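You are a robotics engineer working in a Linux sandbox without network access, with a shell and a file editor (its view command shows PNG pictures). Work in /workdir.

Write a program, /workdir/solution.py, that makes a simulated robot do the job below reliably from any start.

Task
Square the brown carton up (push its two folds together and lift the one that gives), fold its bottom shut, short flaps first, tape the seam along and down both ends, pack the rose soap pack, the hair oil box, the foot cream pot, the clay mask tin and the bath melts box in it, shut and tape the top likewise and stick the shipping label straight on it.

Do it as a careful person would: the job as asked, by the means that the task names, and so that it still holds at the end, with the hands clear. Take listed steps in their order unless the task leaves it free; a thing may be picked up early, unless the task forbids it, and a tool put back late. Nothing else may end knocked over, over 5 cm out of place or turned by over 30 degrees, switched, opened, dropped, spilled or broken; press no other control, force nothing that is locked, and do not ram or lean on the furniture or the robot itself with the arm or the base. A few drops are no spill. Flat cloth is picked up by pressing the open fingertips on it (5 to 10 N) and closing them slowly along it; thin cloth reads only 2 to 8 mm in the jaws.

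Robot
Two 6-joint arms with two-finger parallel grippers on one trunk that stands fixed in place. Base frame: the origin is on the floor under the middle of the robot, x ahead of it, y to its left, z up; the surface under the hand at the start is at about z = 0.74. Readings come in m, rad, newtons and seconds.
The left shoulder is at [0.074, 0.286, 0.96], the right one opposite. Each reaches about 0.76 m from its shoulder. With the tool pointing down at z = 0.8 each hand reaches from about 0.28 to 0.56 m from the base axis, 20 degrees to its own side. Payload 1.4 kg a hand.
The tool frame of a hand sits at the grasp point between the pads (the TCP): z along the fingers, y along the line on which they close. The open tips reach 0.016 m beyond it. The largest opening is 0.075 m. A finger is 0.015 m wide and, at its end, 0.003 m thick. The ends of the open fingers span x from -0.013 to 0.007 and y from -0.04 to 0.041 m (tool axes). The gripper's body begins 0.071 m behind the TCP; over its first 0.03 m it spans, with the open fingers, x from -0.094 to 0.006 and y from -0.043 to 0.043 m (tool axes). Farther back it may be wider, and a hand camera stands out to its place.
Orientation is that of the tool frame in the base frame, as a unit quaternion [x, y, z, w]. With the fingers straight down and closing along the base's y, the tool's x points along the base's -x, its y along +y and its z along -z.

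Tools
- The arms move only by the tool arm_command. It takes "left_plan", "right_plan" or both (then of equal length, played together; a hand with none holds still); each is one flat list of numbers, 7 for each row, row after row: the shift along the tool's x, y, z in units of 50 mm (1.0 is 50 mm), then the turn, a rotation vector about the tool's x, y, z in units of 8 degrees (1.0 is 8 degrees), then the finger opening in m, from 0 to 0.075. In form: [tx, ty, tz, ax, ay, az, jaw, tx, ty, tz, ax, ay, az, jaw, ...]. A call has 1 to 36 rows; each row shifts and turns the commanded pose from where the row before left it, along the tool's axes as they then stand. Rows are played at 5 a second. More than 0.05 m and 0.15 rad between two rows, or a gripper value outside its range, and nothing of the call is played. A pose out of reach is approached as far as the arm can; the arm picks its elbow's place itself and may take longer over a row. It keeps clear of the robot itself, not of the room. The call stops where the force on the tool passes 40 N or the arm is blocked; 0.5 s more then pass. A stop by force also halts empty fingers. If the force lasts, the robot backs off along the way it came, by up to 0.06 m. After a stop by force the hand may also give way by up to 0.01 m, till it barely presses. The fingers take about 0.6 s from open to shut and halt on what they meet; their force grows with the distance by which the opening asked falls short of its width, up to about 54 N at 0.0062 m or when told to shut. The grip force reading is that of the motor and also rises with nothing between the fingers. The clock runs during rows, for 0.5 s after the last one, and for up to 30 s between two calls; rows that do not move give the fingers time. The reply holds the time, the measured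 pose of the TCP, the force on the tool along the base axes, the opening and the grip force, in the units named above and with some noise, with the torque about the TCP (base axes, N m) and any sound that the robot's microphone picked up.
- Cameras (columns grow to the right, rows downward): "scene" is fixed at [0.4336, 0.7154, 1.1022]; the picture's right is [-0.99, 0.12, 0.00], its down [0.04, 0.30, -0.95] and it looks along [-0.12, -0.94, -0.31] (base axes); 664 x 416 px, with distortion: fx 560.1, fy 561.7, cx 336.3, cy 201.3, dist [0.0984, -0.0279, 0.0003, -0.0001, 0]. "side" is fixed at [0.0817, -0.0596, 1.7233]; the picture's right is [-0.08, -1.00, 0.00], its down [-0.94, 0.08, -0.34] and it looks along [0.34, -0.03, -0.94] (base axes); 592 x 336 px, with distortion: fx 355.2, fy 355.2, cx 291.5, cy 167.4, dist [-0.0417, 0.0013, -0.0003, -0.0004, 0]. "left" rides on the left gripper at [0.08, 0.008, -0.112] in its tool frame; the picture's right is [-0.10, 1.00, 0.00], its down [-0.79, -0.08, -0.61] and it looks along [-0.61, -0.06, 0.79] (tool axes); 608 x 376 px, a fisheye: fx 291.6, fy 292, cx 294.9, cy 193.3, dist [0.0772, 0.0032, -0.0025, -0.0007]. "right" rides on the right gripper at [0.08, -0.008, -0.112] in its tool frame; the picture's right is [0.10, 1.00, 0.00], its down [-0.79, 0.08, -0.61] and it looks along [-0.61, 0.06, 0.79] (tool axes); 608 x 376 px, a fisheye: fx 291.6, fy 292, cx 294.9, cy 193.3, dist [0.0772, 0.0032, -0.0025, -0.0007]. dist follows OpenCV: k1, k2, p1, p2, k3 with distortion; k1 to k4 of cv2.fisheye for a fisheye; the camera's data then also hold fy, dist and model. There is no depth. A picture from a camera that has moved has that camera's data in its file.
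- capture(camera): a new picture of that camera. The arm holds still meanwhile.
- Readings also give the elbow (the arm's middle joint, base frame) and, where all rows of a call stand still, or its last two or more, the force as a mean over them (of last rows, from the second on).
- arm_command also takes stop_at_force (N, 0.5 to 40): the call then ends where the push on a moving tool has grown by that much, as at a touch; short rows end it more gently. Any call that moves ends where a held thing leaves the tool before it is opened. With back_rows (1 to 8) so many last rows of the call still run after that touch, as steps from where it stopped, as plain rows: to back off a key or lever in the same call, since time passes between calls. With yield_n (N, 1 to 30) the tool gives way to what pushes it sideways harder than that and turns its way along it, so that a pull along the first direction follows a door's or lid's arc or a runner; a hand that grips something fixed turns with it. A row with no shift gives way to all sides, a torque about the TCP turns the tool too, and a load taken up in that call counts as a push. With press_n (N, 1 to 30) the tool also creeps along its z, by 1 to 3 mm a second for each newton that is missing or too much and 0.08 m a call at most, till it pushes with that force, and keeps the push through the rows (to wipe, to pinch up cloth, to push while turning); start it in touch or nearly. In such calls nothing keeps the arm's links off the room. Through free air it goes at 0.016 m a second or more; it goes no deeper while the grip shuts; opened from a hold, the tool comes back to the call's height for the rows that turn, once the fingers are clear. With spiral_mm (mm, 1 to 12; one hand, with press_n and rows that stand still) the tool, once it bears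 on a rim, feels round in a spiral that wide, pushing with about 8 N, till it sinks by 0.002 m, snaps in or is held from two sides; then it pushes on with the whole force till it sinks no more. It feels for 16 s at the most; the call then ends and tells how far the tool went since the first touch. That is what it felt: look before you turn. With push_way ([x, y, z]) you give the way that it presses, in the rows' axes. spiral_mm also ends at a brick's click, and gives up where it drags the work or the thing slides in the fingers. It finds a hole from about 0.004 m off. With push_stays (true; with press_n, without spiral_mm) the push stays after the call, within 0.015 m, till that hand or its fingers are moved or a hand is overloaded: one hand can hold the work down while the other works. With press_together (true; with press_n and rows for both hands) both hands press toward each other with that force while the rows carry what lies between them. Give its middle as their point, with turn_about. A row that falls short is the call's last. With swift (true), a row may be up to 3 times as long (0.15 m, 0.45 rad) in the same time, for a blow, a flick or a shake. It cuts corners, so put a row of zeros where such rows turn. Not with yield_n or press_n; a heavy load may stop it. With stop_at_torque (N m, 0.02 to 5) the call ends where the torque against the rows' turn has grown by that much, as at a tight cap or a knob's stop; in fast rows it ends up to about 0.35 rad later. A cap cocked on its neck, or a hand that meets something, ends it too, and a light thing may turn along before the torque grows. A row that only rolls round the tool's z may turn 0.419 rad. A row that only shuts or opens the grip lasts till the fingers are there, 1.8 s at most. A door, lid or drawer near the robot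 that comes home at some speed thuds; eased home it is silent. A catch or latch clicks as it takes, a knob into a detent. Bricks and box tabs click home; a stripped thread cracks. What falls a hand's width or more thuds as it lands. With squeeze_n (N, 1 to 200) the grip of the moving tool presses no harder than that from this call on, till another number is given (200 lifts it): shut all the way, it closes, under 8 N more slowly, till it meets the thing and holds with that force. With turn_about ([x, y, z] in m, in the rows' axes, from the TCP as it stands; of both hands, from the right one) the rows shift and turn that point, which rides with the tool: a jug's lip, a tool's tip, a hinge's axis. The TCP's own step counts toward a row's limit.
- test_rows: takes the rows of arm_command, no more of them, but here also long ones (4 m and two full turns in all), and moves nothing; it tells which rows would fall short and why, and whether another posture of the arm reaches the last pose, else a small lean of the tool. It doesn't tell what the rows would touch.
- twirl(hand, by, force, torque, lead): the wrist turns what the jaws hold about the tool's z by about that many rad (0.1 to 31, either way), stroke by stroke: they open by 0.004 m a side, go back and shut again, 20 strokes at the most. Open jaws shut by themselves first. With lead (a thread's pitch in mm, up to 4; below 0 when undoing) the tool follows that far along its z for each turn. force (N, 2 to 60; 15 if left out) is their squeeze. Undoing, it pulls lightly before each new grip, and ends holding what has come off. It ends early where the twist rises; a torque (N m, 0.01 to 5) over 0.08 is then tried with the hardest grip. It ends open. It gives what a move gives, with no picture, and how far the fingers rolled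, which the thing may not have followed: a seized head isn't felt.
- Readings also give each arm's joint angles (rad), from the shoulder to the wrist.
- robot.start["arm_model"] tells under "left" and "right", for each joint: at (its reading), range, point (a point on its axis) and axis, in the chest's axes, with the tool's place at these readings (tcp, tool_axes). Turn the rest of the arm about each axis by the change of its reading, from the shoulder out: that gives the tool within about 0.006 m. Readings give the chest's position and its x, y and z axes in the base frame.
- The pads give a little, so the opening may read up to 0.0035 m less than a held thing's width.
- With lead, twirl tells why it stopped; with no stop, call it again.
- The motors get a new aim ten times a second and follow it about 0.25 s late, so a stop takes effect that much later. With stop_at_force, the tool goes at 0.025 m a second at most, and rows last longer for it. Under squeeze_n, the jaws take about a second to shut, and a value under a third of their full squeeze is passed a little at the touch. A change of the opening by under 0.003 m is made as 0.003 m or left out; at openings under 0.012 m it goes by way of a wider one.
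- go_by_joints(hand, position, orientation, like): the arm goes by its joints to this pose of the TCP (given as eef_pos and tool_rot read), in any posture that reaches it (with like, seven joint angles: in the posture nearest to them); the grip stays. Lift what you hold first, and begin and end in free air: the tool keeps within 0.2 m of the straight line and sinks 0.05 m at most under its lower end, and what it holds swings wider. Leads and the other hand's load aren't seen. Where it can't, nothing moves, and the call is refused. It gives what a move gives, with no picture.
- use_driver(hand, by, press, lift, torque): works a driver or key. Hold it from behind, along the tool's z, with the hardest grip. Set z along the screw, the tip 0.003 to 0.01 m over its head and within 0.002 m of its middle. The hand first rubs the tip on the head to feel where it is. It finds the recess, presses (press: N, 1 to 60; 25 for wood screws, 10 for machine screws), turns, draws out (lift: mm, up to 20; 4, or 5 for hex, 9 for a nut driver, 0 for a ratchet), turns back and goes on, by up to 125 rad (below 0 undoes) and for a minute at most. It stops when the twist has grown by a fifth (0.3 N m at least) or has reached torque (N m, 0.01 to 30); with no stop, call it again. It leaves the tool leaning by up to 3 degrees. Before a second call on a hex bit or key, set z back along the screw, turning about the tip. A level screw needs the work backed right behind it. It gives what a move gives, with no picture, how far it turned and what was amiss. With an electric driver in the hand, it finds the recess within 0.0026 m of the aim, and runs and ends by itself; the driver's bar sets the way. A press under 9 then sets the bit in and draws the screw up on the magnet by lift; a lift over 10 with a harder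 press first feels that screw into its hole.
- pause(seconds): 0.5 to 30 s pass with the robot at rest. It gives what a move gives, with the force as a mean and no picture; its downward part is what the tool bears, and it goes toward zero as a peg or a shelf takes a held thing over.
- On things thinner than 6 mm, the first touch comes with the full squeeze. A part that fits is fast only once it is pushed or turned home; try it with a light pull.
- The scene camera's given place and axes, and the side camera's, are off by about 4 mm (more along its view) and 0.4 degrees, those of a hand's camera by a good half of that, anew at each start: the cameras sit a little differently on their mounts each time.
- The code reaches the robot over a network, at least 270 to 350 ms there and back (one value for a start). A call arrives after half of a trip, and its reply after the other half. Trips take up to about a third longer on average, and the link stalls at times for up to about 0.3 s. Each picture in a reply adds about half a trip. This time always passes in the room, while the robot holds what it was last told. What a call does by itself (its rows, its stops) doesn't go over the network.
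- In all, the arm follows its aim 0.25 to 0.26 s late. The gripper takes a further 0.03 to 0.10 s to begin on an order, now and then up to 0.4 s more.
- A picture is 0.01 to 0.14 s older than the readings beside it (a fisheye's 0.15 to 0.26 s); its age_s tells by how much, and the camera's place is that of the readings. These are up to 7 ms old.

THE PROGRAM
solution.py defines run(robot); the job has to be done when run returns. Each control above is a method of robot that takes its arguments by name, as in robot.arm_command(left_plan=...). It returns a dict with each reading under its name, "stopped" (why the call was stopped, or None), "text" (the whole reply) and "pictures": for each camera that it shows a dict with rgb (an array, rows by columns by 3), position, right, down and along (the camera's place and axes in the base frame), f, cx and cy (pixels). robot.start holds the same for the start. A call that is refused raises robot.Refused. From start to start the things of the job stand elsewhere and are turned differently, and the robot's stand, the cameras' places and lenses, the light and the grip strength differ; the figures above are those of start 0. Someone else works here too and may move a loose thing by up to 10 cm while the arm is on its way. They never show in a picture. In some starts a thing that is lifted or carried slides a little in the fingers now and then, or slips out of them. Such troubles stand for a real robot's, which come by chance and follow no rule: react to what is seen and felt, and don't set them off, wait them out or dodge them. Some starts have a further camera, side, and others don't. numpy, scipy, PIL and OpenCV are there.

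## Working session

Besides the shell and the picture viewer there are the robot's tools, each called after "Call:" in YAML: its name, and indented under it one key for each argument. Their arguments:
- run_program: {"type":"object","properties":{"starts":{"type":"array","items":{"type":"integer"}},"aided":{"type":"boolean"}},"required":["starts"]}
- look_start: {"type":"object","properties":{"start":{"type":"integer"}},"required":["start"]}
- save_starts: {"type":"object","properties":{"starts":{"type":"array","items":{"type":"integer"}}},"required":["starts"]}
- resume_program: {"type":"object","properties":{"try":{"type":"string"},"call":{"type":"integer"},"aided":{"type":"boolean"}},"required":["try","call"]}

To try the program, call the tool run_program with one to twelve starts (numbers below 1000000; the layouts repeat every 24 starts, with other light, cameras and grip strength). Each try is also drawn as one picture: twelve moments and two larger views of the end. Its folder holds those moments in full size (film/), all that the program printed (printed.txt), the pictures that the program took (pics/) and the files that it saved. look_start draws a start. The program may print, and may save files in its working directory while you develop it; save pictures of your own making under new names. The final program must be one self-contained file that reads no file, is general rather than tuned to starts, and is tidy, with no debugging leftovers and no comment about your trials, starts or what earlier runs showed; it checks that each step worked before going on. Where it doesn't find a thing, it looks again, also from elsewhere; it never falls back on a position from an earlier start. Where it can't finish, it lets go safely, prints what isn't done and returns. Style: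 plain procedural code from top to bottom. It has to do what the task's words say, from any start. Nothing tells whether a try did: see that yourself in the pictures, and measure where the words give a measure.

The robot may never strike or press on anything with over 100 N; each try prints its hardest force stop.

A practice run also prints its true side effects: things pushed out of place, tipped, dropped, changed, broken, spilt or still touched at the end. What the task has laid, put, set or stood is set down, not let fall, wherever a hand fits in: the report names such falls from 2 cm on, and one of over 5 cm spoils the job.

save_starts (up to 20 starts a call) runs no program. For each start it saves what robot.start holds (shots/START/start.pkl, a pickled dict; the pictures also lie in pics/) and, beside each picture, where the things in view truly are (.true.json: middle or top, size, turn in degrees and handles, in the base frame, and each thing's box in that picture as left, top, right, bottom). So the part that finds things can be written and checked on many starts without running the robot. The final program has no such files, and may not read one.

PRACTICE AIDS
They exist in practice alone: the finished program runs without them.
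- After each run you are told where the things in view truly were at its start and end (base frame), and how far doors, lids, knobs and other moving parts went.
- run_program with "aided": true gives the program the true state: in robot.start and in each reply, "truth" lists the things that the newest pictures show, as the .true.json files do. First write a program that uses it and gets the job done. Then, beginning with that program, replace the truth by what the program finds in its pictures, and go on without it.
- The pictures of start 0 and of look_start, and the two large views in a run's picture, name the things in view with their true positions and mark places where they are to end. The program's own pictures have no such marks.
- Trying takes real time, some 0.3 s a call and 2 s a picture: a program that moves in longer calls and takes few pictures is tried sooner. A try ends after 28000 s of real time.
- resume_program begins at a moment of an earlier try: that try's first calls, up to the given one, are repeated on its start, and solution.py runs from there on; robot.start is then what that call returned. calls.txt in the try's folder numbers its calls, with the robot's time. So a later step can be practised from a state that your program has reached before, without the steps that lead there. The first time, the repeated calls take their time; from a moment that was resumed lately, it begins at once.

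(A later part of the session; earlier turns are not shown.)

```bash
cd /workdir && cat dry.py && cat src/p9d_tape.py
```

```text
"""dry.py [layouts]: the whole job with an ideal robot and no vision; prints the tight spots"""
import sys; sys.path.insert(0,'/workdir')
from off import *
import traceback, multiprocessing as mp
KNOWN={0:(.553,-.526,19),3:(.557,-.452,16),17:(.488,-.661,9),20:(.634,-.525,1),22:(.682,-.607,20)}
OFF={0:(.196,-.66),17:(.144,-.76),20:(.292,-.61),22:(.292,-.76),23:(.292,-.76)}
W={}
def where():
    f=sys._getframe(2); names=[]
    while f: names.append(f.f_code.co_name); f=f.f_back
    names=[n for n in names if n not in('f','play','move','go','slide','settle','feel','travel','grip','both','bend','roll','approach','park','<listcomp>','arm_command')]
    return names[0]
class Ideal(Fake):
    def arm_command(s,**kw):
        plans={h:np.reshape(kw[h+'_plan'],(-1,7)) for h in HANDS if h+'_plan' in kw}; n=len(next(iter(plans.values()))); fn=where(); Q={}
        for h in HANDS:
            T=frame(s.r[h+'_eef_pos'],Rotation.from_quat(s.r[h+'_tool_rot']).as_matrix()); Ts=[]
            for k in range(n):
                if h in plans: T=T@nudge(np.r_[plans[h][k,:3]*0.05,plans[h][k,3:6]*8])
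                Ts.append(T)
            Q[h]=solve_arm(h,np.array(Ts))
        B={h:arm_balls(h,Q[h][0],with_load=False) for h in HANDS}
        def put_(kind,v,limit):
            if v<limit: W[fn,kind]=min(W.get((fn,kind),9),v)
        put_('arms',min(ball_gap(B['left'][k],B['right'][k]) for k in range(n)),0.025)
        for h in plans:
            put_(h[0]+'spare',Q[h][1].min(),0.011); put_(h[0]+'frame',block_gap(B[h],ROBOT_FRAME).min(),0.0); put_(h[0]+'room',block_gap(B[h],S['room']).min(),0.0)
            L=arm_balls(h,Q[h][0]); put_(h[0]+'table',(L[...,2]-L[...,3]).min()-TABLE,-0.03)
            for name,bl in S['things'].items():
                if name!='carton' and not (name=='gun' and 'gun' in fn) and not (name in GOODS and fn.endswith('_good') and np.linalg.norm(S['places'][name][:2]-pose(h)[:2,3])<0.13 and name==W.get('good')) and not(name=='label' and 'label' in fn): put_(h[0]+':'+name.split()[-2 if name in GOODS else 0],block_gap(L,bl).min(),0.002)
        r=Fake.arm_command(s,**kw); r['text']=''
        for h in HANDS: r[h+'_force']=[0,0,20]
        if fn=='grip_gun' and S['jaw']['right']==0: r['right_width']=0.0217
        elif fn in('grip_long_flap','grip_short_flap','stand_up'):
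            for h in plans:
                if S['jaw'][h]==0: r[h+'_width']=0.003
        elif fn=='take_good':
            for h in plans:
                if S['jaw'][h]==0: r[h+'_width']=GOODS[W['good']][0][1]
        elif S['load'] and S['jaw'][S['load'][1]]==0: r[S['load'][1]+'_width']=0.0217 if S['load'][0]=='gun' else GOODS[S['load'][0]][0][1]
        if fn=='lay_tape': r['text']='heard: rip'
        if fn=='cut_tape' and S['aim']['right'][2,3]>0 and W.setdefault('cuts',0)%3==2: r['text']='heard: snap'
        if fn=='cut_tape': W['cuts']+=1
        return r
def one(n):
    W.clear(); W['n']=n; D['stdout']=0; D['quiet']=1; D['n']=0
    T=model.truth(n); c=T['brown carton']; x,y=c['centre'][:2]
    cl=T.get('purple face cloth'); edge,side=OFF.get(n) or ((cl['centre'][0]-0.108,cl['centre'][1]-1.045) if cl else (round((x-0.025)/0.05)*0.05+0.025-0.18,round((y+0.005)/0.05)*0.05-0.51))
    def survey_():
        S['edge']=edge; S['room']=[block((-0.5,1.2),(-1.2,side-0.015),(0,1.05))]
        for k in GOODS: remember(k,np.r_[T[k]['centre'][:2],T[k]['yaw']])
        l=T['shipping label']; remember('label',np.r_[l['centre'][:2],wrap(l['yaw']+(90 if l['size'][0]<l['size'][1] else 0),180)])
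        remember('gun',np.array(KNOWN.get(n,(edge+0.36,side+0.108,11)))); remember('card',np.array([max(edge+0.45,T['bath melts box']['centre'][0]+0.07),y-0.03,0])); S['lower']=(0,)*4; expect(flat_carton,x,y,c['yaw'])
        for h in HANDS: park(h)
    def see_carton_(*hands,scan=()):
        v=S['places']['carton'].copy(); fn=where()
        if scan and scan[0][0]==3: v[3]=18 if v[3]<30 else 90
        for k,ch in scan:
            if k>3 and len(ch)>3: v[k]={'bend_short_flap':27,'crease_short_flaps':68,'fold_long_flaps':50,'tape_seam':90}.get(sys._getframe(2).f_code.co_name,v[k])
        expect(S['shape'],*v); return False
    def see_thing_(name,*hands): W['good']=name; return False
    def fell(name): W['good']=name; return False
    shows=iter([False,True]*3)
    nothing=lambda *a,**k: None
    lib.__dict__.update(see_carton=see_carton_,see_thing=see_thing_,see_gun_in_hand=lambda:True,label_shows=lambda *a:next(shows),snap=nothing,snaps=nothing,tru=lambda *a:{},mark=nothing,gun_truth=nothing,inspect_ends=nothing,good_truth=nothing,label_truth=nothing,fell_in=fell)
    if hasattr(lib,'DRY'): lib.DRY()
    begin(Ideal(n)); out=''
    try:
        survey_()
        for k,(words,step,*what) in enumerate(JOB[1:]): step(*what)
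    except Failed as e: out='FAILED at %s: %s [%s]'%(words,e,' '.join(f.name for f in traceback.extract_tb(e.__traceback__)[1:]))
    except Exception: out=traceback.format_exc()[-700:]
    by={}
    for key,v in W.items():
        if isinstance(key,tuple): by.setdefault(key[0],[]).append('%s%d'%(key[1],round(v*1000)))
    return '%d t=%d %s | '%(n,S['reading']['t'],out)+'; '.join('%s %s'%(k,' '.join(v)) for k,v in by.items())
if __name__=='__main__':
    with mp.Pool(2) as p:
        for line in p.imap(one,[int(a) for a in sys.argv[1:]] or range(24)): print(line,flush=True)
# ----------------------------------------------------------------------- taping
# The gun's frame lies in its roller: x points away from the handle and y to the roll's side.

GUN_GRIP = frame([-0.193, 0.0315, -0.008], pointing([sin(20), 0, -cos(20)], X))
ROLLER = 0.012
AT_WALL = HALF_LENGTH + BOARD + ROLLER
JOINT_LAG = np.radians([0.2, 0.3, 0.25, 0.9, 0.9, 0.3])


def gun_balls():
    return np.vstack([rod((-0.175, 0.0315, 0), (-0.28, 0.0315, 0), 0.018),
                      rod((0, 0, -0.018), (0, 0, 0.018), 0.012),
                      *[np.vstack([rod((-0.02, 0.015, z), (-0.06, 0.03, z), 0.02),
                                   np.c_[ring(-0.103, 0.06, z, 0.035, 0.035), np.full(10, 0.02)]])
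                        for z in (-0.01, 0.01)]])


def roller_at(s, z, slope, push=(0, 0)):
    """The right hand with the roller in the seam's plane and the handle rising to the left."""
    u, v = axes()
    R = np.c_[cos(slope) * u - sin(slope) * Z, cos(slope) * Z + sin(slope) * u, -v]
    point = at(s, 0, hinge_height() + 0.002 + z)
    return loaded("right", frame(point, R) @ S["gun grip"], push[0] * u + push[1] * Z, point)


def roller_place():
    """Where the roller is: s, t and its height over the lid."""
    lid = flat(*S["places"]["carton"][:3], TABLE + hinge_height() + 0.002)
    return (inverse(lid) @ pose("right") @ inverse(S["gun grip"]))[:3, 3]


def handle_grip(place, over, rise=0.0):
    """The right hand on the lying gun's handle, for work with its camera over the roll."""
    T = flat(*place, GUN_HEIGHT + rise) @ GUN_GRIP
    if over:
        return T
    return reaching("right", apply(T, 0.016 * Z), T[:3, :3] @ turn(Z, 180))


def swung(place, angle, nearer, left):
    """The gun's place when it is turned about its roll and shifted."""
    T = turned(flat(*place), apply(flat(*place), [-0.103, 0.06, 0]), Z, angle)
    return np.r_[T[:2, 3] + [-nearer, left], place[2] + angle]


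def grip_gun(over):
    for _ in range(3):
        approach(lambda: {"right": handle_grip(S["places"]["gun"], over, 0.09)}, 0.06, "gun")
        go("right", handle_grip(S["places"]["gun"], over))
        grip("right", 0.0)
        if 0.017 < width("right") < 0.026:
            return
        let_gun_go()
    raise Failed("the tape gun cannot be gripped")


def let_gun_go():
    S["load"] = None
    carry("right")
    grip("right", 0.06)
    slide("right", -0.055 * S["aim"]["right"][:3, 2])


def shift_gun(goal):
    """Slide the gun over the table to another place."""
    S.setdefault("gun's own place", S["places"]["gun"])
    grip_gun(False)
    go("right", flat(*goal, 0.001) @ inverse(flat(*S["places"]["gun"])) @ S["aim"]["right"], step=0.012)
    remember("gun", goal)
    let_gun_go()


def gun_shift():
    """The least turn and shift after which the wrist can take the gun the right way round."""
    def taking(*how):
        place = swung(S["places"]["gun"], *how)
        return [handle_grip(place, True, rise) for rise in (0, 0.12)] + [handle_grip(place, False)]

    def has_room(how):
        T = flat(*swung(S["places"]["gun"], *how), GUN_HEIGHT)
        return (apply(T, [-0.11, 0.05, 0])[0] > S["edge"] + 0.06
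                and block_gap(put(T, gun_balls()), all_but("gun")) > 0.04)

    options = grid(range(0, 71, 5), [0, 0.03, 0.06, 0.09], [0, 0.025, 0.05, 0.075, 0.1])
    options = [how for how in options if not any(how) or has_room(how)]
    return choose("right", taking, sorted(options, key=lambda how: how @ [1, 300, 400]),
                  0.06, ("gun", "table", "arm"), 0.012)[0]


def ready_gun():
    look_at("right", apply(flat(*S["places"]["gun"], TABLE), [-0.13, 0.04, 0]))
    see_thing("gun", "right")
    how = gun_shift()
    if any(how):
        shift_gun(swung(S["places"]["gun"], *np.add(how, [3, 0, 0.004])))


def carry_gun(hold):
    S["gun grip"], S["load"] = hold, ("gun", "right", hold)
    carry("right", put(inverse(hold), gun_balls()), 3.9, apply(inverse(hold), [-0.12, 0.05, 0]))


def see_gun_in_hand():
    """Find how the gun sits in the fingers. Tells whether it is still there."""
    def shape(*slip):
        middle = frame(GUN_GRIP[:3, 3])
        T = pose("right") @ inverse(GUN_GRIP) @ middle @ nudge(np.array(slip)) @ inverse(middle)
        return moved(T @ frame(-GUN_HEIGHT * Z), gun_blocks(0, 0, 0))

    S["held"]["right"] = None
    pics = snaps(*HANDS)
    slip, share = max((fit(pics, shape, [0, 0, 0, 0, droop, 0], [0.008, 0.001, 0.005, 1.5, 6, 1.5],
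                           all_but(), (12, 8, 5, 3, 2.5))[:2] for droop in (0, 8, -8)),
                      key=lambda each: each[1])
    carry_gun(inverse(shape(*slip)[2][0]) @ pose("right"))
    #D log("   in hand", slip, "%.2f" % share)
    return share > 0.25 and width("right") > 0.015


def take_gun():
    grip_gun(True)
    S.setdefault("gun's own place", S["places"]["gun"])
    del S["things"]["gun"]
    carry_gun(GUN_GRIP)
    slide("right", 0.1 * Z)
    travel("right", roller_at(0.17, 0.02, 90))
    if not see_gun_in_hand():
        raise Failed("the tape gun does not sit right in the hand")


def put_gun_down(place):
    T = flat(*place, GUN_HEIGHT) @ S["gun grip"]
    travel("right", shifted(T, 0.09 * Z))
    go("right", shifted(T, 0.012 * Z))
    move(right=T, step=0.004)
    carry("right", S["held"]["right"])
    move(right=shifted(T, -0.001 * Z), step=0.004)
    #D show("laid")
    remember("gun", place)
    let_gun_go()


def roll(way, drift, holder=None, aside=0.0):
    """Lead the roller through (s, z, slope, push to the right, push up), making up for its drift.

    holder gives the left hand's pose for a push to the right that it has to answer."""
    for s, z, slope, *push in way:
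        for _ in range(3):
            T = flat(0, 0, S["places"]["carton"][2])
            goal = shifted(roller_at(s, z, slope, push), apply(T, drift + aside * Y))
            before, after = joints_for("right", np.array([S["aim"]["right"], goal]))[0]
            S["trim"]["right"] = (S["trim"]["right"] + 2 * (after - before)).clip(-JOINT_LAG, JOINT_LAG)
            done = move(holder and holder(push[0]), goal, step=0.008)
            miss = ([s, aside, z] - roller_place()) * [push[0] == 0, 1, push[1] == 0]
            drift[:] = np.clip(drift + 0.6 * done * miss.clip(-0.01, 0.01), -0.015, 0.015)
            #D log("   [%d] roll" % D["n"], int(s * 1000), int(z * 1000), int(slope), "at", *np.round(1000 * roller_place()).astype(int), "dr", *np.round(1000 * drift).astype(int), "F", *np.round(force("right") @ T[:3, :3]).astype(int), "r", heard("rip"))
            if any(push) or np.abs(miss).max() < 0.004:
                break


def roll_on_wall(way, spots, drift, holder, aside=0.0):
    """Press the roller on the right (way 1) or left (-1) wall at (z, slope, push), where it meets it."""
    for z, slope, push in spots:
        s = way * np.clip(way * roller_place()[0], AT_WALL - 0.015, AT_WALL + 0.004)
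        roll([(s, z, slope, -way * push, 0)], drift, holder, aside)


def heard(sound):
    """How often a sound has been heard. Tape rips off the roll as it sticks, and snaps as it is cut."""
    return "".join(S["heard"]).count(sound)


def tape_leg():
    """How far down the end walls the roller goes: not as far as the tape of the other seam."""
    return 0.044 if S["lower"][0] else 0.056


def lid_holder(s, along, across, twist, rise=0.0, push=None):
    """The shut left fingers on the far long flap, leaning away from the seam."""
    u, v = axes()
    z = along * u - across * v - Z
    return touch("left", at(s, 0.056, hinge_height() + 0.002 + rise),
                 turn(z, twist) @ pointing(z, -Z), (0.007, 0), push)


def choose_holder():
    """The gun's slope at the left end, and the way to hold the lid that leaves it most room."""
    options = grid([-0.02, -0.05, -0.085], [0.8, 1.3], [0.6, 1.0, 1.4], [0, -25, -50])
    q, room = joints_for("left", np.array([lid_holder(*how) for how in options]))
    left, found = arm_balls("left", q, 0.0), []
    for slope in (33, 24, 15):
        poses = np.array([roller_at(s, z, slope) for s, z in ((-0.085, 0.012), (-0.125, 0.012), (-0.125, -0.05))]
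                         + [roller_at(-0.115, -0.05, 54)])
        right, spare = joints_for("right", poses)
        arm, laden = (arm_balls("right", right, with_load=load).reshape(-1, 4) for load in (False, True))
        score = np.min([0.2 * room, ball_gap(left, laden), ball_gap(left, arm) - 0.02], 0)
        score = np.minimum(score, min(0.2 * spare.min(), block_gap(arm, ROBOT_FRAME) + 0.015, 0.025))
        found.append((score.max(), slope, options[score.argmax()]))
    #D log("holder", [(round(float(a), 3), b, c) for a, b, c in found])
    return max(found, key=lambda each: each[0] + 0.0003 * each[1])[1:]


def hold_lid(how):
    """Press on the lid without swaying the carton. Gives the holder for roll."""
    u, v = axes()
    travel("left", lid_holder(*how, 0.03), 0.0, exact=False)
    go("left", lid_holder(*how, 0.008))
    tip, shift = [0.007, 0, 0.016], 0.0
    for push in (6, 14, 14):
        move(left=shifted(lid_holder(*how, 0, -push * Z), shift * v), step=0.01)
        shift += 0.8 * (apply(lid_holder(*how), tip) - apply(pose("left"), tip)) @ v
        #D show("held %.1f" % (1000 * shift)); wall_truth()
    return lambda push: shifted(lid_holder(*how, 0, -14 * Z - 0.6 * push * u), shift * v)


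def tape_right_wall(drift):
    """Start the tape low on the right wall and roll it up and over the edge."""
    def holder(push):
        return astride_seam(0, 18, -0.6 * push)

    low, before = -tape_leg(), heard("rip")
    go("right", [roller_at(AT_WALL + 0.03, -0.02, 97), roller_at(AT_WALL + 0.015, low, 97)])
    for aside, push in ((0, 6), (0.007, 8), (-0.007, 8)):
        roll([(AT_WALL + 0.008, low, 97, 0, 0), (AT_WALL + 0.002, low, 97, 0, 0)], drift, holder, aside)
        roll_on_wall(1, [(low, 97, 3)] + [(z, 97, push) for z in np.linspace(low, -0.008, 5)], drift, holder, aside)
        if heard("rip") > before:
            roll_on_wall(1, [(0.002, 96, 3)], drift, holder)
            roll([(AT_WALL - 0.004, 0.013, 94, 0, 0), (AT_WALL - 0.014, 0.015, 92, 0, 0)], drift, holder)
            return
        roll([(AT_WALL + 0.008, -0.008, 97, 0, 0)], drift, holder)
    move(right=roller_at(AT_WALL + 0.03, 0.03, 90))
    raise Failed("the tape does not stick")


def tape_left_wall(slope, drift, holder):
    """Roll the tape over the left edge and down the wall. Tells whether it has stuck there."""
    low = -tape_leg()
    roll([(s, ROLLER, slope, 0, -push) for s, push in ((-0.092, 6), (-0.1, 5))], drift, holder)
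    roll([(-AT_WALL - 0.004, 0.01, slope, 0, 0), (-AT_WALL - 0.004, -0.014, slope, 0, 0)], drift, holder)
    roll_on_wall(-1, [(-0.014, slope, 3), (-0.014, slope, 6), (-0.022, slope, 6)], drift, holder)
    before = heard("rip")
    roll_on_wall(-1, [(z, slope, 6) for z in np.linspace(-0.03, low, 3)], drift, holder)
    for aside in (-0.008, 0.008):
        if heard("rip") == before:
            roll([(-AT_WALL - 0.004, low + 0.016, slope, 0, 0)], drift, holder, aside)
            roll_on_wall(-1, [(low + rise, slope, 8) for rise in (0.016, 0.008, -0.003)], drift, holder, aside)
    return heard("rip") > before


def lay_tape():
    """Lay one strip from the right wall to the left one and cut it. Tells whether all of it has stuck."""
    def along_lid(first, last, steps, slopes):
        roll([(s, ROLLER, np.interp(s, (last, first), slopes[::-1]), 0, -6)
              for s in np.linspace(first, last, steps)], drift)

    drift = np.zeros(3)
    tape_right_wall(drift)
    cuts, rips = heard("snap"), heard("rip")
    along_lid(0.1, 0.02, 7, (90, 78))
    #D show("half"); wall_truth()
    slope, how = choose_holder()
    move(left=[astride_seam(0.01), astride_seam(0.04, s=-0.095)])
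    park("left")
    along_lid(0.01, -0.085, 11, (74, slope))
    whole = heard("snap") == cuts and heard("rip") >= rips + 5
    #D mark("end"); wall_truth()
    holder = hold_lid(how)
    whole &= tape_left_wall(slope, drift, holder)
    cut_tape(drift, holder)
    S["jaw"]["left"] = 0.01
    move(left=[lid_holder(*how, 0.005), shifted(lid_holder(*how, 0.02), -0.03 * lid_holder(*how)[:3, 2])])
    park("left")
    move(right=[roller_at(-AT_WALL - 0.014, 0.0, 45), roller_at(-AT_WALL - 0.005, 0.1, 60)], step=0.012)
    return whole


def cut_tape(drift, holder):
    """Tip the gun forward till its blade cuts the tape, and take it off the wall."""
    before = heard("snap")
    for slope in (36, 44, 50, 55, 60, 65):
        if heard("snap") == before:
            roll_on_wall(-1, [(0.004 - tape_leg(), slope, 4)], drift, holder)
    #D wall_truth()
    roll([(-AT_WALL - 0.012, 0.01 - tape_leg(), 45, 0, 0)], drift, holder)


def tape_seam():
    before = S["places"]["carton"][:2]
    hold_seam()
    if astray() and np.linalg.norm(S["places"]["carton"][:2] - before) > 0.02:
        raise Failed("the carton has been moved")
    ready_gun()
    #D mark("ready")
    take_gun()
    whole = lay_tape()
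    see_gun_in_hand()
    put_gun_down(S["places"]["gun"])
    #D log("   whole", whole); inspect_ends()
    look_at("left", at(0, 0, hinge_height()))
    see_flaps(("left",), near=(35, 91), far=(35, 91))
    if not whole or min(flap_angles()[[NEAR, FAR]]) < 78:
        raise Failed("the tape does not hold the seam")


def put_gun_back():
    see_thing("gun", "right")
    for _ in range(2):
        if np.linalg.norm((S["places"]["gun"] - S["gun's own place"]) * [1, 1, 0.002]) > 0.02:
            shift_gun(S["gun's own place"])
            see_thing("gun", "right")
```

```bash
cd /workdir && cat src/p9c_shut.py && cat src/p9z_job.py && cat src/dev.py
```

```text
# ------------------------------------------------------------ shutting the flaps

NEAR, RIGHT, FAR, LEFT = range(4)


def hinge(k):
    """The middle of an upper flap's hinge, and the way in which it shuts."""
    u, v = axes()
    inward = (v, -u, -v, u)[k]
    out = (HALF_WIDTH, HALF_LENGTH)[k % 2] + BOARD / 2
    return at(0, 0, hinge_height() - 0.004 * (k % 2)) - out * inward, inward


def on_flap(hand, k, angle, reach, R, spot=(0, 0), push=0, aside=0 * X):
    """The fingers' end on the outer face of an upper flap that is folded by an angle."""
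    middle, inward = hinge(k)
    normal = cos(angle) * inward - sin(angle) * Z
    point = middle + aside + reach * (sin(angle) * inward + cos(angle) * Z) - 0.003 * normal
    return reaching(hand, point, R, spot, push * normal)


def from_left(lean):
    u = axes()[0]
    return pointing(sin(lean) * u - cos(lean) * Z, -u)


def from_near(lean):
    v = axes()[1]
    return pointing(sin(lean) * v - cos(lean) * Z, -v)


def short_flap_grip(k, angle, rise=0.0, shift=0.0):
    """The right fingers on the top of a short flap that is folded by an angle."""
    middle = hinge(k)[0] + shift * axes()[0]
    T = reaching("right", middle + (0.042 + rise) * Z, from_near(26))
    return turned(T, middle, axes()[1], angle if k == LEFT else -angle)


def left_folder(angle, reach, push=0):
    lean, x = np.interp(angle, [30, 90], [45, 31]), np.interp(angle, [22, 67], [-0.008, 0.007])
    return on_flap("left", LEFT, angle, reach, from_left(lean), (x, 0), push)


def right_folder(angle, reach, push=0):
    return on_flap("right", RIGHT, angle, reach, from_near(10), (0, 0), push, 0.005 * axes()[1])


def long_flap_grip(k, angle, back=0.0):
    rise = 90 + (angle if k == NEAR else -angle)
    slant = 30 if S["lower"][0] else 15
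    return flap_grip(hinge(k)[0], S["places"]["carton"][2], rise, slant, -0.095, 0.047, back)


def across_short_flaps(rise=0.0, t=-0.008, s=-0.055, out=20):
    """The right fingers lying over both short flaps."""
    u = axes()[0]
    R = turn(u, out) @ pointing(-sin(35) * u - cos(35) * Z, -u)
    t -= 0.5 * rise * np.tan(np.radians(out))
    return reaching("right", at(s, t, hinge_height() - 0.002 + rise), R, (-0.008, 0))


def presser(k, rise, push=0):
    """The shut right fingers over a long flap."""
    point = at(0.02, 0.032 if k == FAR else -0.032, hinge_height() + 0.003 + rise)
    return reaching("right", point, from_near(12), push=-push * Z)


def astride_seam(rise, down=0, along=0, s=-0.08):
    """The open left fingertips on both long flaps."""
    point = at(s, 0, hinge_height() + 0.002 + rise)
    return reaching("left", point, from_left(55), (0.007, 0), along * axes()[0] - down * Z)


def flap_angles():
    return S["places"]["carton"][4:]


def see_flaps(hands, **ranges):
    """Look at the carton after some flaps were folded to within ranges of angles."""
    values = S["places"]["carton"].copy()
    scan = [(4 + WALLS.index(name), range(low, high + 1, 8)) for name, (low, high) in ranges.items()]
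    for k, choices in scan:
        values[k] = np.median(choices)
    expect(standing, *values)
    see_carton(*hands, scan=scan)


def fold_short_flaps():
    """Both hands fold the short flaps in, each pushing against the other."""
    def hovers():
        return {"left": left_folder(flap_angles()[LEFT] - 12, 0.125),
                "right": right_folder(flap_angles()[RIGHT] - 12, 0.125)}

    approach(hovers, 0.0)
    arcs = [np.linspace(flap_angles()[k] - 22, 75, 9) for k in (LEFT, RIGHT)]
    move(left_folder(arcs[0][0], 0.085), right_folder(arcs[1][0], 0.085))
    move([left_folder(angle, 0.06, 3) for angle in arcs[0][1:]],
         [right_folder(angle, 0.06, 3) for angle in arcs[1][1:]], step=0.015)
    crease_short_flaps()


def crease_short_flaps():
    """Bend both short flaps well past level, so that they stay low."""
    move([left_folder(angle, 0.05, 4) for angle in (90, 105, 122)],
         [right_folder(angle, 0.05, 4) for angle in (90, 105, 125)], step=0.015)
    #D show("deep"); tru()
    wait(10)
    move([left_folder(90, 0.05), left_folder(45, 0.07), left_folder(5, 0.12)],
         [right_folder(90, 0.05), right_folder(45, 0.08), right_folder(25, 0.13)])
    see_flaps(HANDS, left=(-3, 85), right=(-3, 85))
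    if min(flap_angles()[[LEFT, RIGHT]]) < 40:
        raise Failed("the short flaps are not folded")


def press_down(k):
    """The right hand takes a half shut long flap over from the left one and shuts it."""
    go("right", presser(k, 0.045))
    move(right=presser(k, 0.024, 4), step=0.01)
    grip("left", 0.01)
    move(left=long_flap_grip(k, 62, 0.06))
    move(right=presser(k, 0, 10), step=0.01)


def grip_long_flap(k):
    for _ in range(3):
        approach(lambda: {"left": long_flap_grip(k, flap_angles()[k], 0.07)}, 0.04)
        go("left", long_flap_grip(k, flap_angles()[k]))
        grip("left", 0.0)
        if width("left") > 0.0012:
            return
        let_flap_go()
    raise Failed("a long flap cannot be gripped")


def bring_back():
    """Draw the standing carton back to its work place, if it has got away from there."""
    if S["shape"] is standing and flap_angles()[FAR] < 65 and astray():
        park("right")
        grip_long_flap(FAR)
        values = S["places"]["carton"]
        go("left", flat(*S["work place"]) @ inverse(flat(*values[:3])) @ S["aim"]["left"], step=0.012)
        expect(standing, *S["work place"], *values[3:])
        let_flap_go()
        see_carton("left")


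def fold_far_flap():
    """The left hand folds the far flap, while the right one keeps the short flaps down."""
    grip_long_flap(FAR)
    move(left=long_flap_grip(FAR, -8))
    travel("right", across_short_flaps(0.09, s=-0.025), 0.0, exact=False)
    go("right", across_short_flaps(0.05))
    move(right=across_short_flaps(), step=0.015)
    settle("right")
    #D show("chord"); tru()
    move(left=long_flap_grip(FAR, 45))
    move(right=[across_short_flaps(0.03, -0.012), across_short_flaps(0.095, -0.012, -0.035, 35)])
    move(left=long_flap_grip(FAR, 62))
    move(right=presser(FAR, 0.08))
    press_down(FAR)


def fold_long_flaps():
    if flap_angles()[FAR] < 30:
        fold_far_flap()
    else:
        travel("right", presser(FAR, 0.08), 0.0)
        move(right=presser(FAR, 0, 10), step=0.01)
    see_flaps(("left",), far=(90, 90), left=(90, 90), right=(90, 90))
    grip_long_flap(NEAR)
    move(left=[long_flap_grip(NEAR, angle) for angle in np.linspace(flap_angles()[NEAR], 62, 5)])
    move(right=[presser(FAR, 0.075), presser(NEAR, 0.075)])
    press_down(NEAR)
    wait(5)
    move(right=presser(NEAR, 0.1))
    see_flaps(HANDS, near=(3, 67), far=(3, 67))
    if min(flap_angles()[[NEAR, FAR]]) < 30:
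        raise Failed("the long flaps are not folded")


def hold_seam():
    for _ in range(2):
        travel("left", astride_seam(0.07, s=-0.1), 0.07, exact=False)
        go("left", astride_seam(0.062))
        move(left=astride_seam(0, 18), step=0.012)
        #D show("astride"); tru()
        see_flaps(HANDS, near=(43, 91), far=(43, 91))
        if min(flap_angles()[[NEAR, FAR]]) > 75:
            return
        move(left=[astride_seam(0.01), astride_seam(0.07)])
    raise Failed("the long flaps do not stay down")


def grip_short_flap(k):
    approach(lambda: {"right": short_flap_grip(k, flap_angles()[k], 0.07)}, 0.05)
    go("right", short_flap_grip(k, flap_angles()[k]))
    grip("right", 0.0)


def bend_short_flap(k, first):
    """Bend the gripped flap in. A push on an unbent flap would fold the carton flat again."""
    move(right=[short_flap_grip(k, angle) for angle in np.linspace(first, 56, 5)[1:]], step=0.012)
    #D show("bent"); tru()
    wait(3)
    move(right=[short_flap_grip(k, angle) for angle in (44, 32)], step=0.012)
    grip("right", 0.03)
    move(right=short_flap_grip(k, 28, 0.07))
    see_flaps(("right",), **{WALLS[k]: (3, 43)})


def square_by_flaps():
    """With the far flap in the left hand, bring the right wall to a right angle."""
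    x, y, yaw, shear, *upper = S["places"]["carton"]
    skew = HALF_WIDTH * cos(shear)
    expect(standing, *at(skew, 0, 0)[:2], yaw, 90, *upper)
    move(right=short_flap_grip(RIGHT, 0, 0, 0.7 * skew), step=0.008)
    go("right", short_flap_grip(RIGHT, 0))
    move(right=[short_flap_grip(RIGHT, angle) for angle in (11, 22)], step=0.008)
    #D show("begun"); tru()
    let_flap_go()
    park("left")


def fold_first_short_flaps():
    if S["shape"] is lying:
        stand_up(*work_place(0.37))
        grip_short_flap(RIGHT)
        square_by_flaps()
        bend_short_flap(RIGHT, 22)
    for k in (RIGHT, LEFT):
        if flap_angles()[k] < 15:
            grip_short_flap(k)
            bend_short_flap(k, flap_angles()[k])
    fold_short_flaps()


# ---------------------------------------------------------------------- the job

def clear_hands(slipped=False):
    """Put back what is held, let go of everything and draw both hands back."""
    if S["load"]:
        name, hand, hold = S["load"]
        if slipped:
            T = pose(hand) @ inverse(hold)
            remember(name, np.r_[T[:2, 3], heading(T)])
        elif name == "gun":
            put_gun_down(S["places"][name])
        else:
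            lay_good(name, hand, hold, S["places"][name])
    S["load"] = None
    for hand in HANDS:
        carry(hand)
        if hand not in free_hands():
            grip(hand, min(OPEN, width(hand) + 0.01))
            with contextlib.suppress(Failed):
                slide(hand, -0.06 * S["aim"][hand][:3, 2])
    for hand in HANDS:
        park(hand)


def look_carton_over():
    """See what form the carton has now."""
    if S["shape"] is standing:
        see_flaps((), **dict.fromkeys(WALLS, (-45, 91)))
    elif S["shape"] is lying:
        see_carton(scan=[(3, range(2, 112, 5))])


def attempt(step, *what):
    """Do a step, and after a mishap clear the hands, look and do it again."""
    for tries_left in (2, 1, 0):
        try:
            if step is not clear_hands:
                bring_back()
            return step(*what)
        except (Failed, S["robot"].Refused) as trouble:
            print("Trouble: %s." % trouble)
            #D log("TROUBLE [%d]" % D["n"], trouble); tru()
            clear_hands(isinstance(trouble, Slipped))
            if not tries_left:
                raise
            look_carton_over()


JOB = [("find the things", survey),
       ("bring the goods within reach", gather_goods),
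       ("square the carton up", square_up),
       ("fold the short bottom flaps", fold_first_short_flaps),
       ("fold the long bottom flaps", fold_long_flaps),
       ("tape the bottom", tape_seam),
       ("turn the carton over", tip_over),
       ("open its top", open_for_packing),
       *[("pack the " + name, pack_good, name) for name in GOODS],
       ("fold the short top flaps", fold_short_flaps),
       ("fold the long top flaps", fold_long_flaps),
       ("tape the top", tape_seam),
       ("stick the label on", stick_label),
       ("put the tape gun back", put_gun_back),
       ("draw the hands back", clear_hands)]


def run(robot):
    #D robot = Proxy(robot)
    begin(robot)
    for k, (_, step, *what) in enumerate(JOB):
        try:
            attempt(step, *what)
            #D mark("%d" % k, JOB[k][0])
        except (Failed, robot.Refused):
            print("Not done: %s." % ", ".join(words for words, *_ in JOB[k:]))
            return
    print("The carton is packed, sealed and labelled.")
# ---- development aids
import builtins, pickle, os, time, json
np.set_printoptions(precision=3, suppress=True, linewidth=200)
D = dict(n=0, pics=[], truth={}, quiet=False)
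def log(*a):
    if D.get('stdout'): builtins.print(*a)
    elif not D['quiet']:
        with open('log.txt', 'a') as f: builtins.print(*a, file=f)
def show(tag=''):
    log('[%d] %s t=%.0f' % (D['n'], tag, S['reading']['t']), *['| %s %d %d %d F %d %d %d w%.1f' % (h[0], *np.round(pose(h)[:3, 3] * 1000), *np.round(force(h)), width(h) * 1000) for h in HANDS])
def keep_pic(pic):
    pic['n'] = D['n']; pic['truth'] = dict(D['truth']); pic['tag'] = '%d %s' % (D['n'], pic['name'])
    D['pics'].append({k: v for k, v in pic.items() if k not in ('tone', 'free')})
def keep_move(paths, done):
    for h, p in paths.items(): D.setdefault('moves', []).append((D['n'], h, np.array(p[:done + 35]), S['trim'][h].copy(), joints(h), S['weight'][h], D.get('want')))
def check_path(hand, q, room):
    if room.min() < 0: log('   UNREACHABLE', hand, np.round(np.degrees(q[room.argmin()])), '%.2f' % room.min())
    g = ball_gap(arm_balls(hand, q[-1:]), arm_balls(OTHER[hand], joints_for(OTHER[hand], S['aim'][OTHER[hand]])[0])).min()
    if g < 0.005: log('   CLOSE arms %.3f' % g)
class Proxy:
    def __init__(s, r): s.r = r; s.start = r.start; s.Refused = r.Refused; s.take(r.start)
    def take(s, r):
        if 'truth' in r:
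            if D.get('tn') != D['n'] - 1: D['truth'] = {}
            D['truth'] = {**D['truth'], **{t['name']: t for t in r['truth']}}; D['tn'] = D['n']; D.setdefault('seen', {}).update(D['truth'])
    def __getattr__(s, name):
        def f(**kw):
            r = getattr(s.r, name)(**kw); D['n'] += 1
            if name == 'capture': s.take(r)
            if r.get('stopped'): log('   [%d] STOPPED' % D['n'], 'touch' if 'as was asked' in r['stopped'] else r['stopped'][:100])
            h = [l[:260] for l in r.get('text', '').splitlines() if name != 'capture' and not l.startswith(('t:', 'left_', 'right_', 'chest', 'stops so', 'stopped')) and 'joints allow' not in l and not l.startswith('hardest press') and not l.startswith('heard: rip')]
            if h: log('   [%d]' % D['n'], *h)
            return r
        return f
def save_pics():
    pickle.dump((D['pics'], plain()), open('pics.pkl', 'wb')); pickle.dump(D.get('moves'), open('moves.pkl', 'wb'))
def mark(name, words=''):
    if words: D['k'] = int(name) + 1
    elif 'k' in D: name += str(D['k'])
    log('== %s at call %d t=%.0f %s' % (name, D['n'], S['reading']['t'], words))
    pickle.dump((plain(), {k: v for k, v in D.items() if k not in ('pics', 'moves')}), open('mark_%s.pkl' % name, 'wb'))
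def restore(robot, folder, name):
    s, d = pickle.load(open('%s/mark_%s.pkl' % (folder, name), 'rb')); S.clear(); S.update(s); D.update(d); S['robot'] = Proxy(robot); S.setdefault('load', None); S.setdefault('room', []); S.setdefault('weight', dict.fromkeys(HANDS, (0 * Z, Z))); S['shape'] = globals().get(S.get('shape'))
def start_no():
    return int(os.getcwd().split('start')[-1].split('_')[0])
def shear_now(T):
    for k in('right','left','back'):
        if 'brown carton %s wall'%k in T: a=T['brown carton %s wall'%k]['now']; return 180-a if k=='back' else a
    return 0
def compare(v):
    T=D['truth']; c=T.get('brown carton'); out=''
    if c:
        p=np.array(c['centre'])
        if S['shape'] is standing: p=p+(0.07675*turn(Z,c['yaw']+shear_now(T))[:,0] if not S['lower'][0] else -0.07675*turn(Z,v[2]+180-shear_now(T))[:,0])
        out='err %d %d yaw %.1f' % (*np.round((v[:2]-p[:2])*1000), wrap(v[2]-c['yaw'],180))
    return out+' sh %d'%shear_now(T)+angles(T)
def angles(T):
    return ''.join(' %s%s=%d'%(k[13],k[13:].split()[1][0].upper(),t['now']) for k,t in sorted(T.items()) if 'flap' in k and abs(t['now'])>2 and abs(t['now']-90)>1.5)
def tru(cam='scene'):
    S['robot'].capture(camera=cam); T=D['truth']; c=T.get('brown carton',{})
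    log('     true',c.get('centre'),c.get('yaw'),'tilt',c.get('tilt'),'sh %d'%shear_now(T)+angles(T))
    return T
def plain(): return {k: getattr(v, '__name__', v) for k, v in S.items() if k != 'robot'}
def compare_thing(name,v):
    t=D['truth'].get({'gun':'teal tape gun','label':'shipping label'}.get(name,name))
    return 'err %d %d yaw %.1f'%(*np.round((v[:2]-t['centre'][:2])*1000),wrap(v[2]-t['yaw'],90)) if t else ''
def gun_truth():
    T=tru(); g=T.get('teal tape gun'); G=pose('right')@inverse(S['gun grip'])
    log('     true stz',*np.round(1000*roller_place()).astype(int))
def inspect_ends():
    with contextlib.suppress(Failed): inspect_ends2()
def inspect_ends2():
    u,v=axes(); z=hinge_height()-0.02
    travel('left',frame(at(-0.15,0,z+0.07),pointing(0.8*u-0.6*Z,-u)),0.075,exact=False); snap('left'); park('left')
    def view(a,b,c): return [frame(at(0.11+a,-b,z+0.06),pointing(-c*u+0.5*v-0.75*Z,u-v))]
    travel('right',view(*choose('right',view,grid([0.06,0.03,0],[0.03,0.08],[0.4,0.2,0]))[0])[0],0.075,exact=False); snap('right'); park('right')
def good_truth(name):
    t=D['truth'].get(name)
    return t and (np.round(1000*apply(inverse(flat(*S['places']['carton'][:3],TABLE)),t['centre'])),round(wrap(t['yaw']-S['places']['carton'][2],180)),t.get('tilt'))

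def label_truth():
    t=D['truth'].get('shipping label'); log('     label',t and {k:v for k,v in t.items() if k not in('name','box')})
def wall_truth():
    S['robot'].capture(camera='scene'); T=D['truth']; C=inverse(flat(*S['places']['carton'][:3]))
    log('     true', *[(k[13:18], *[int(x) for x in np.round(1000*apply(C,T[k]['centre']))[:2]]) for k in ('brown carton left wall','brown carton right wall','brown carton back wall','brown carton') if k in T][:2], angles(T))
```

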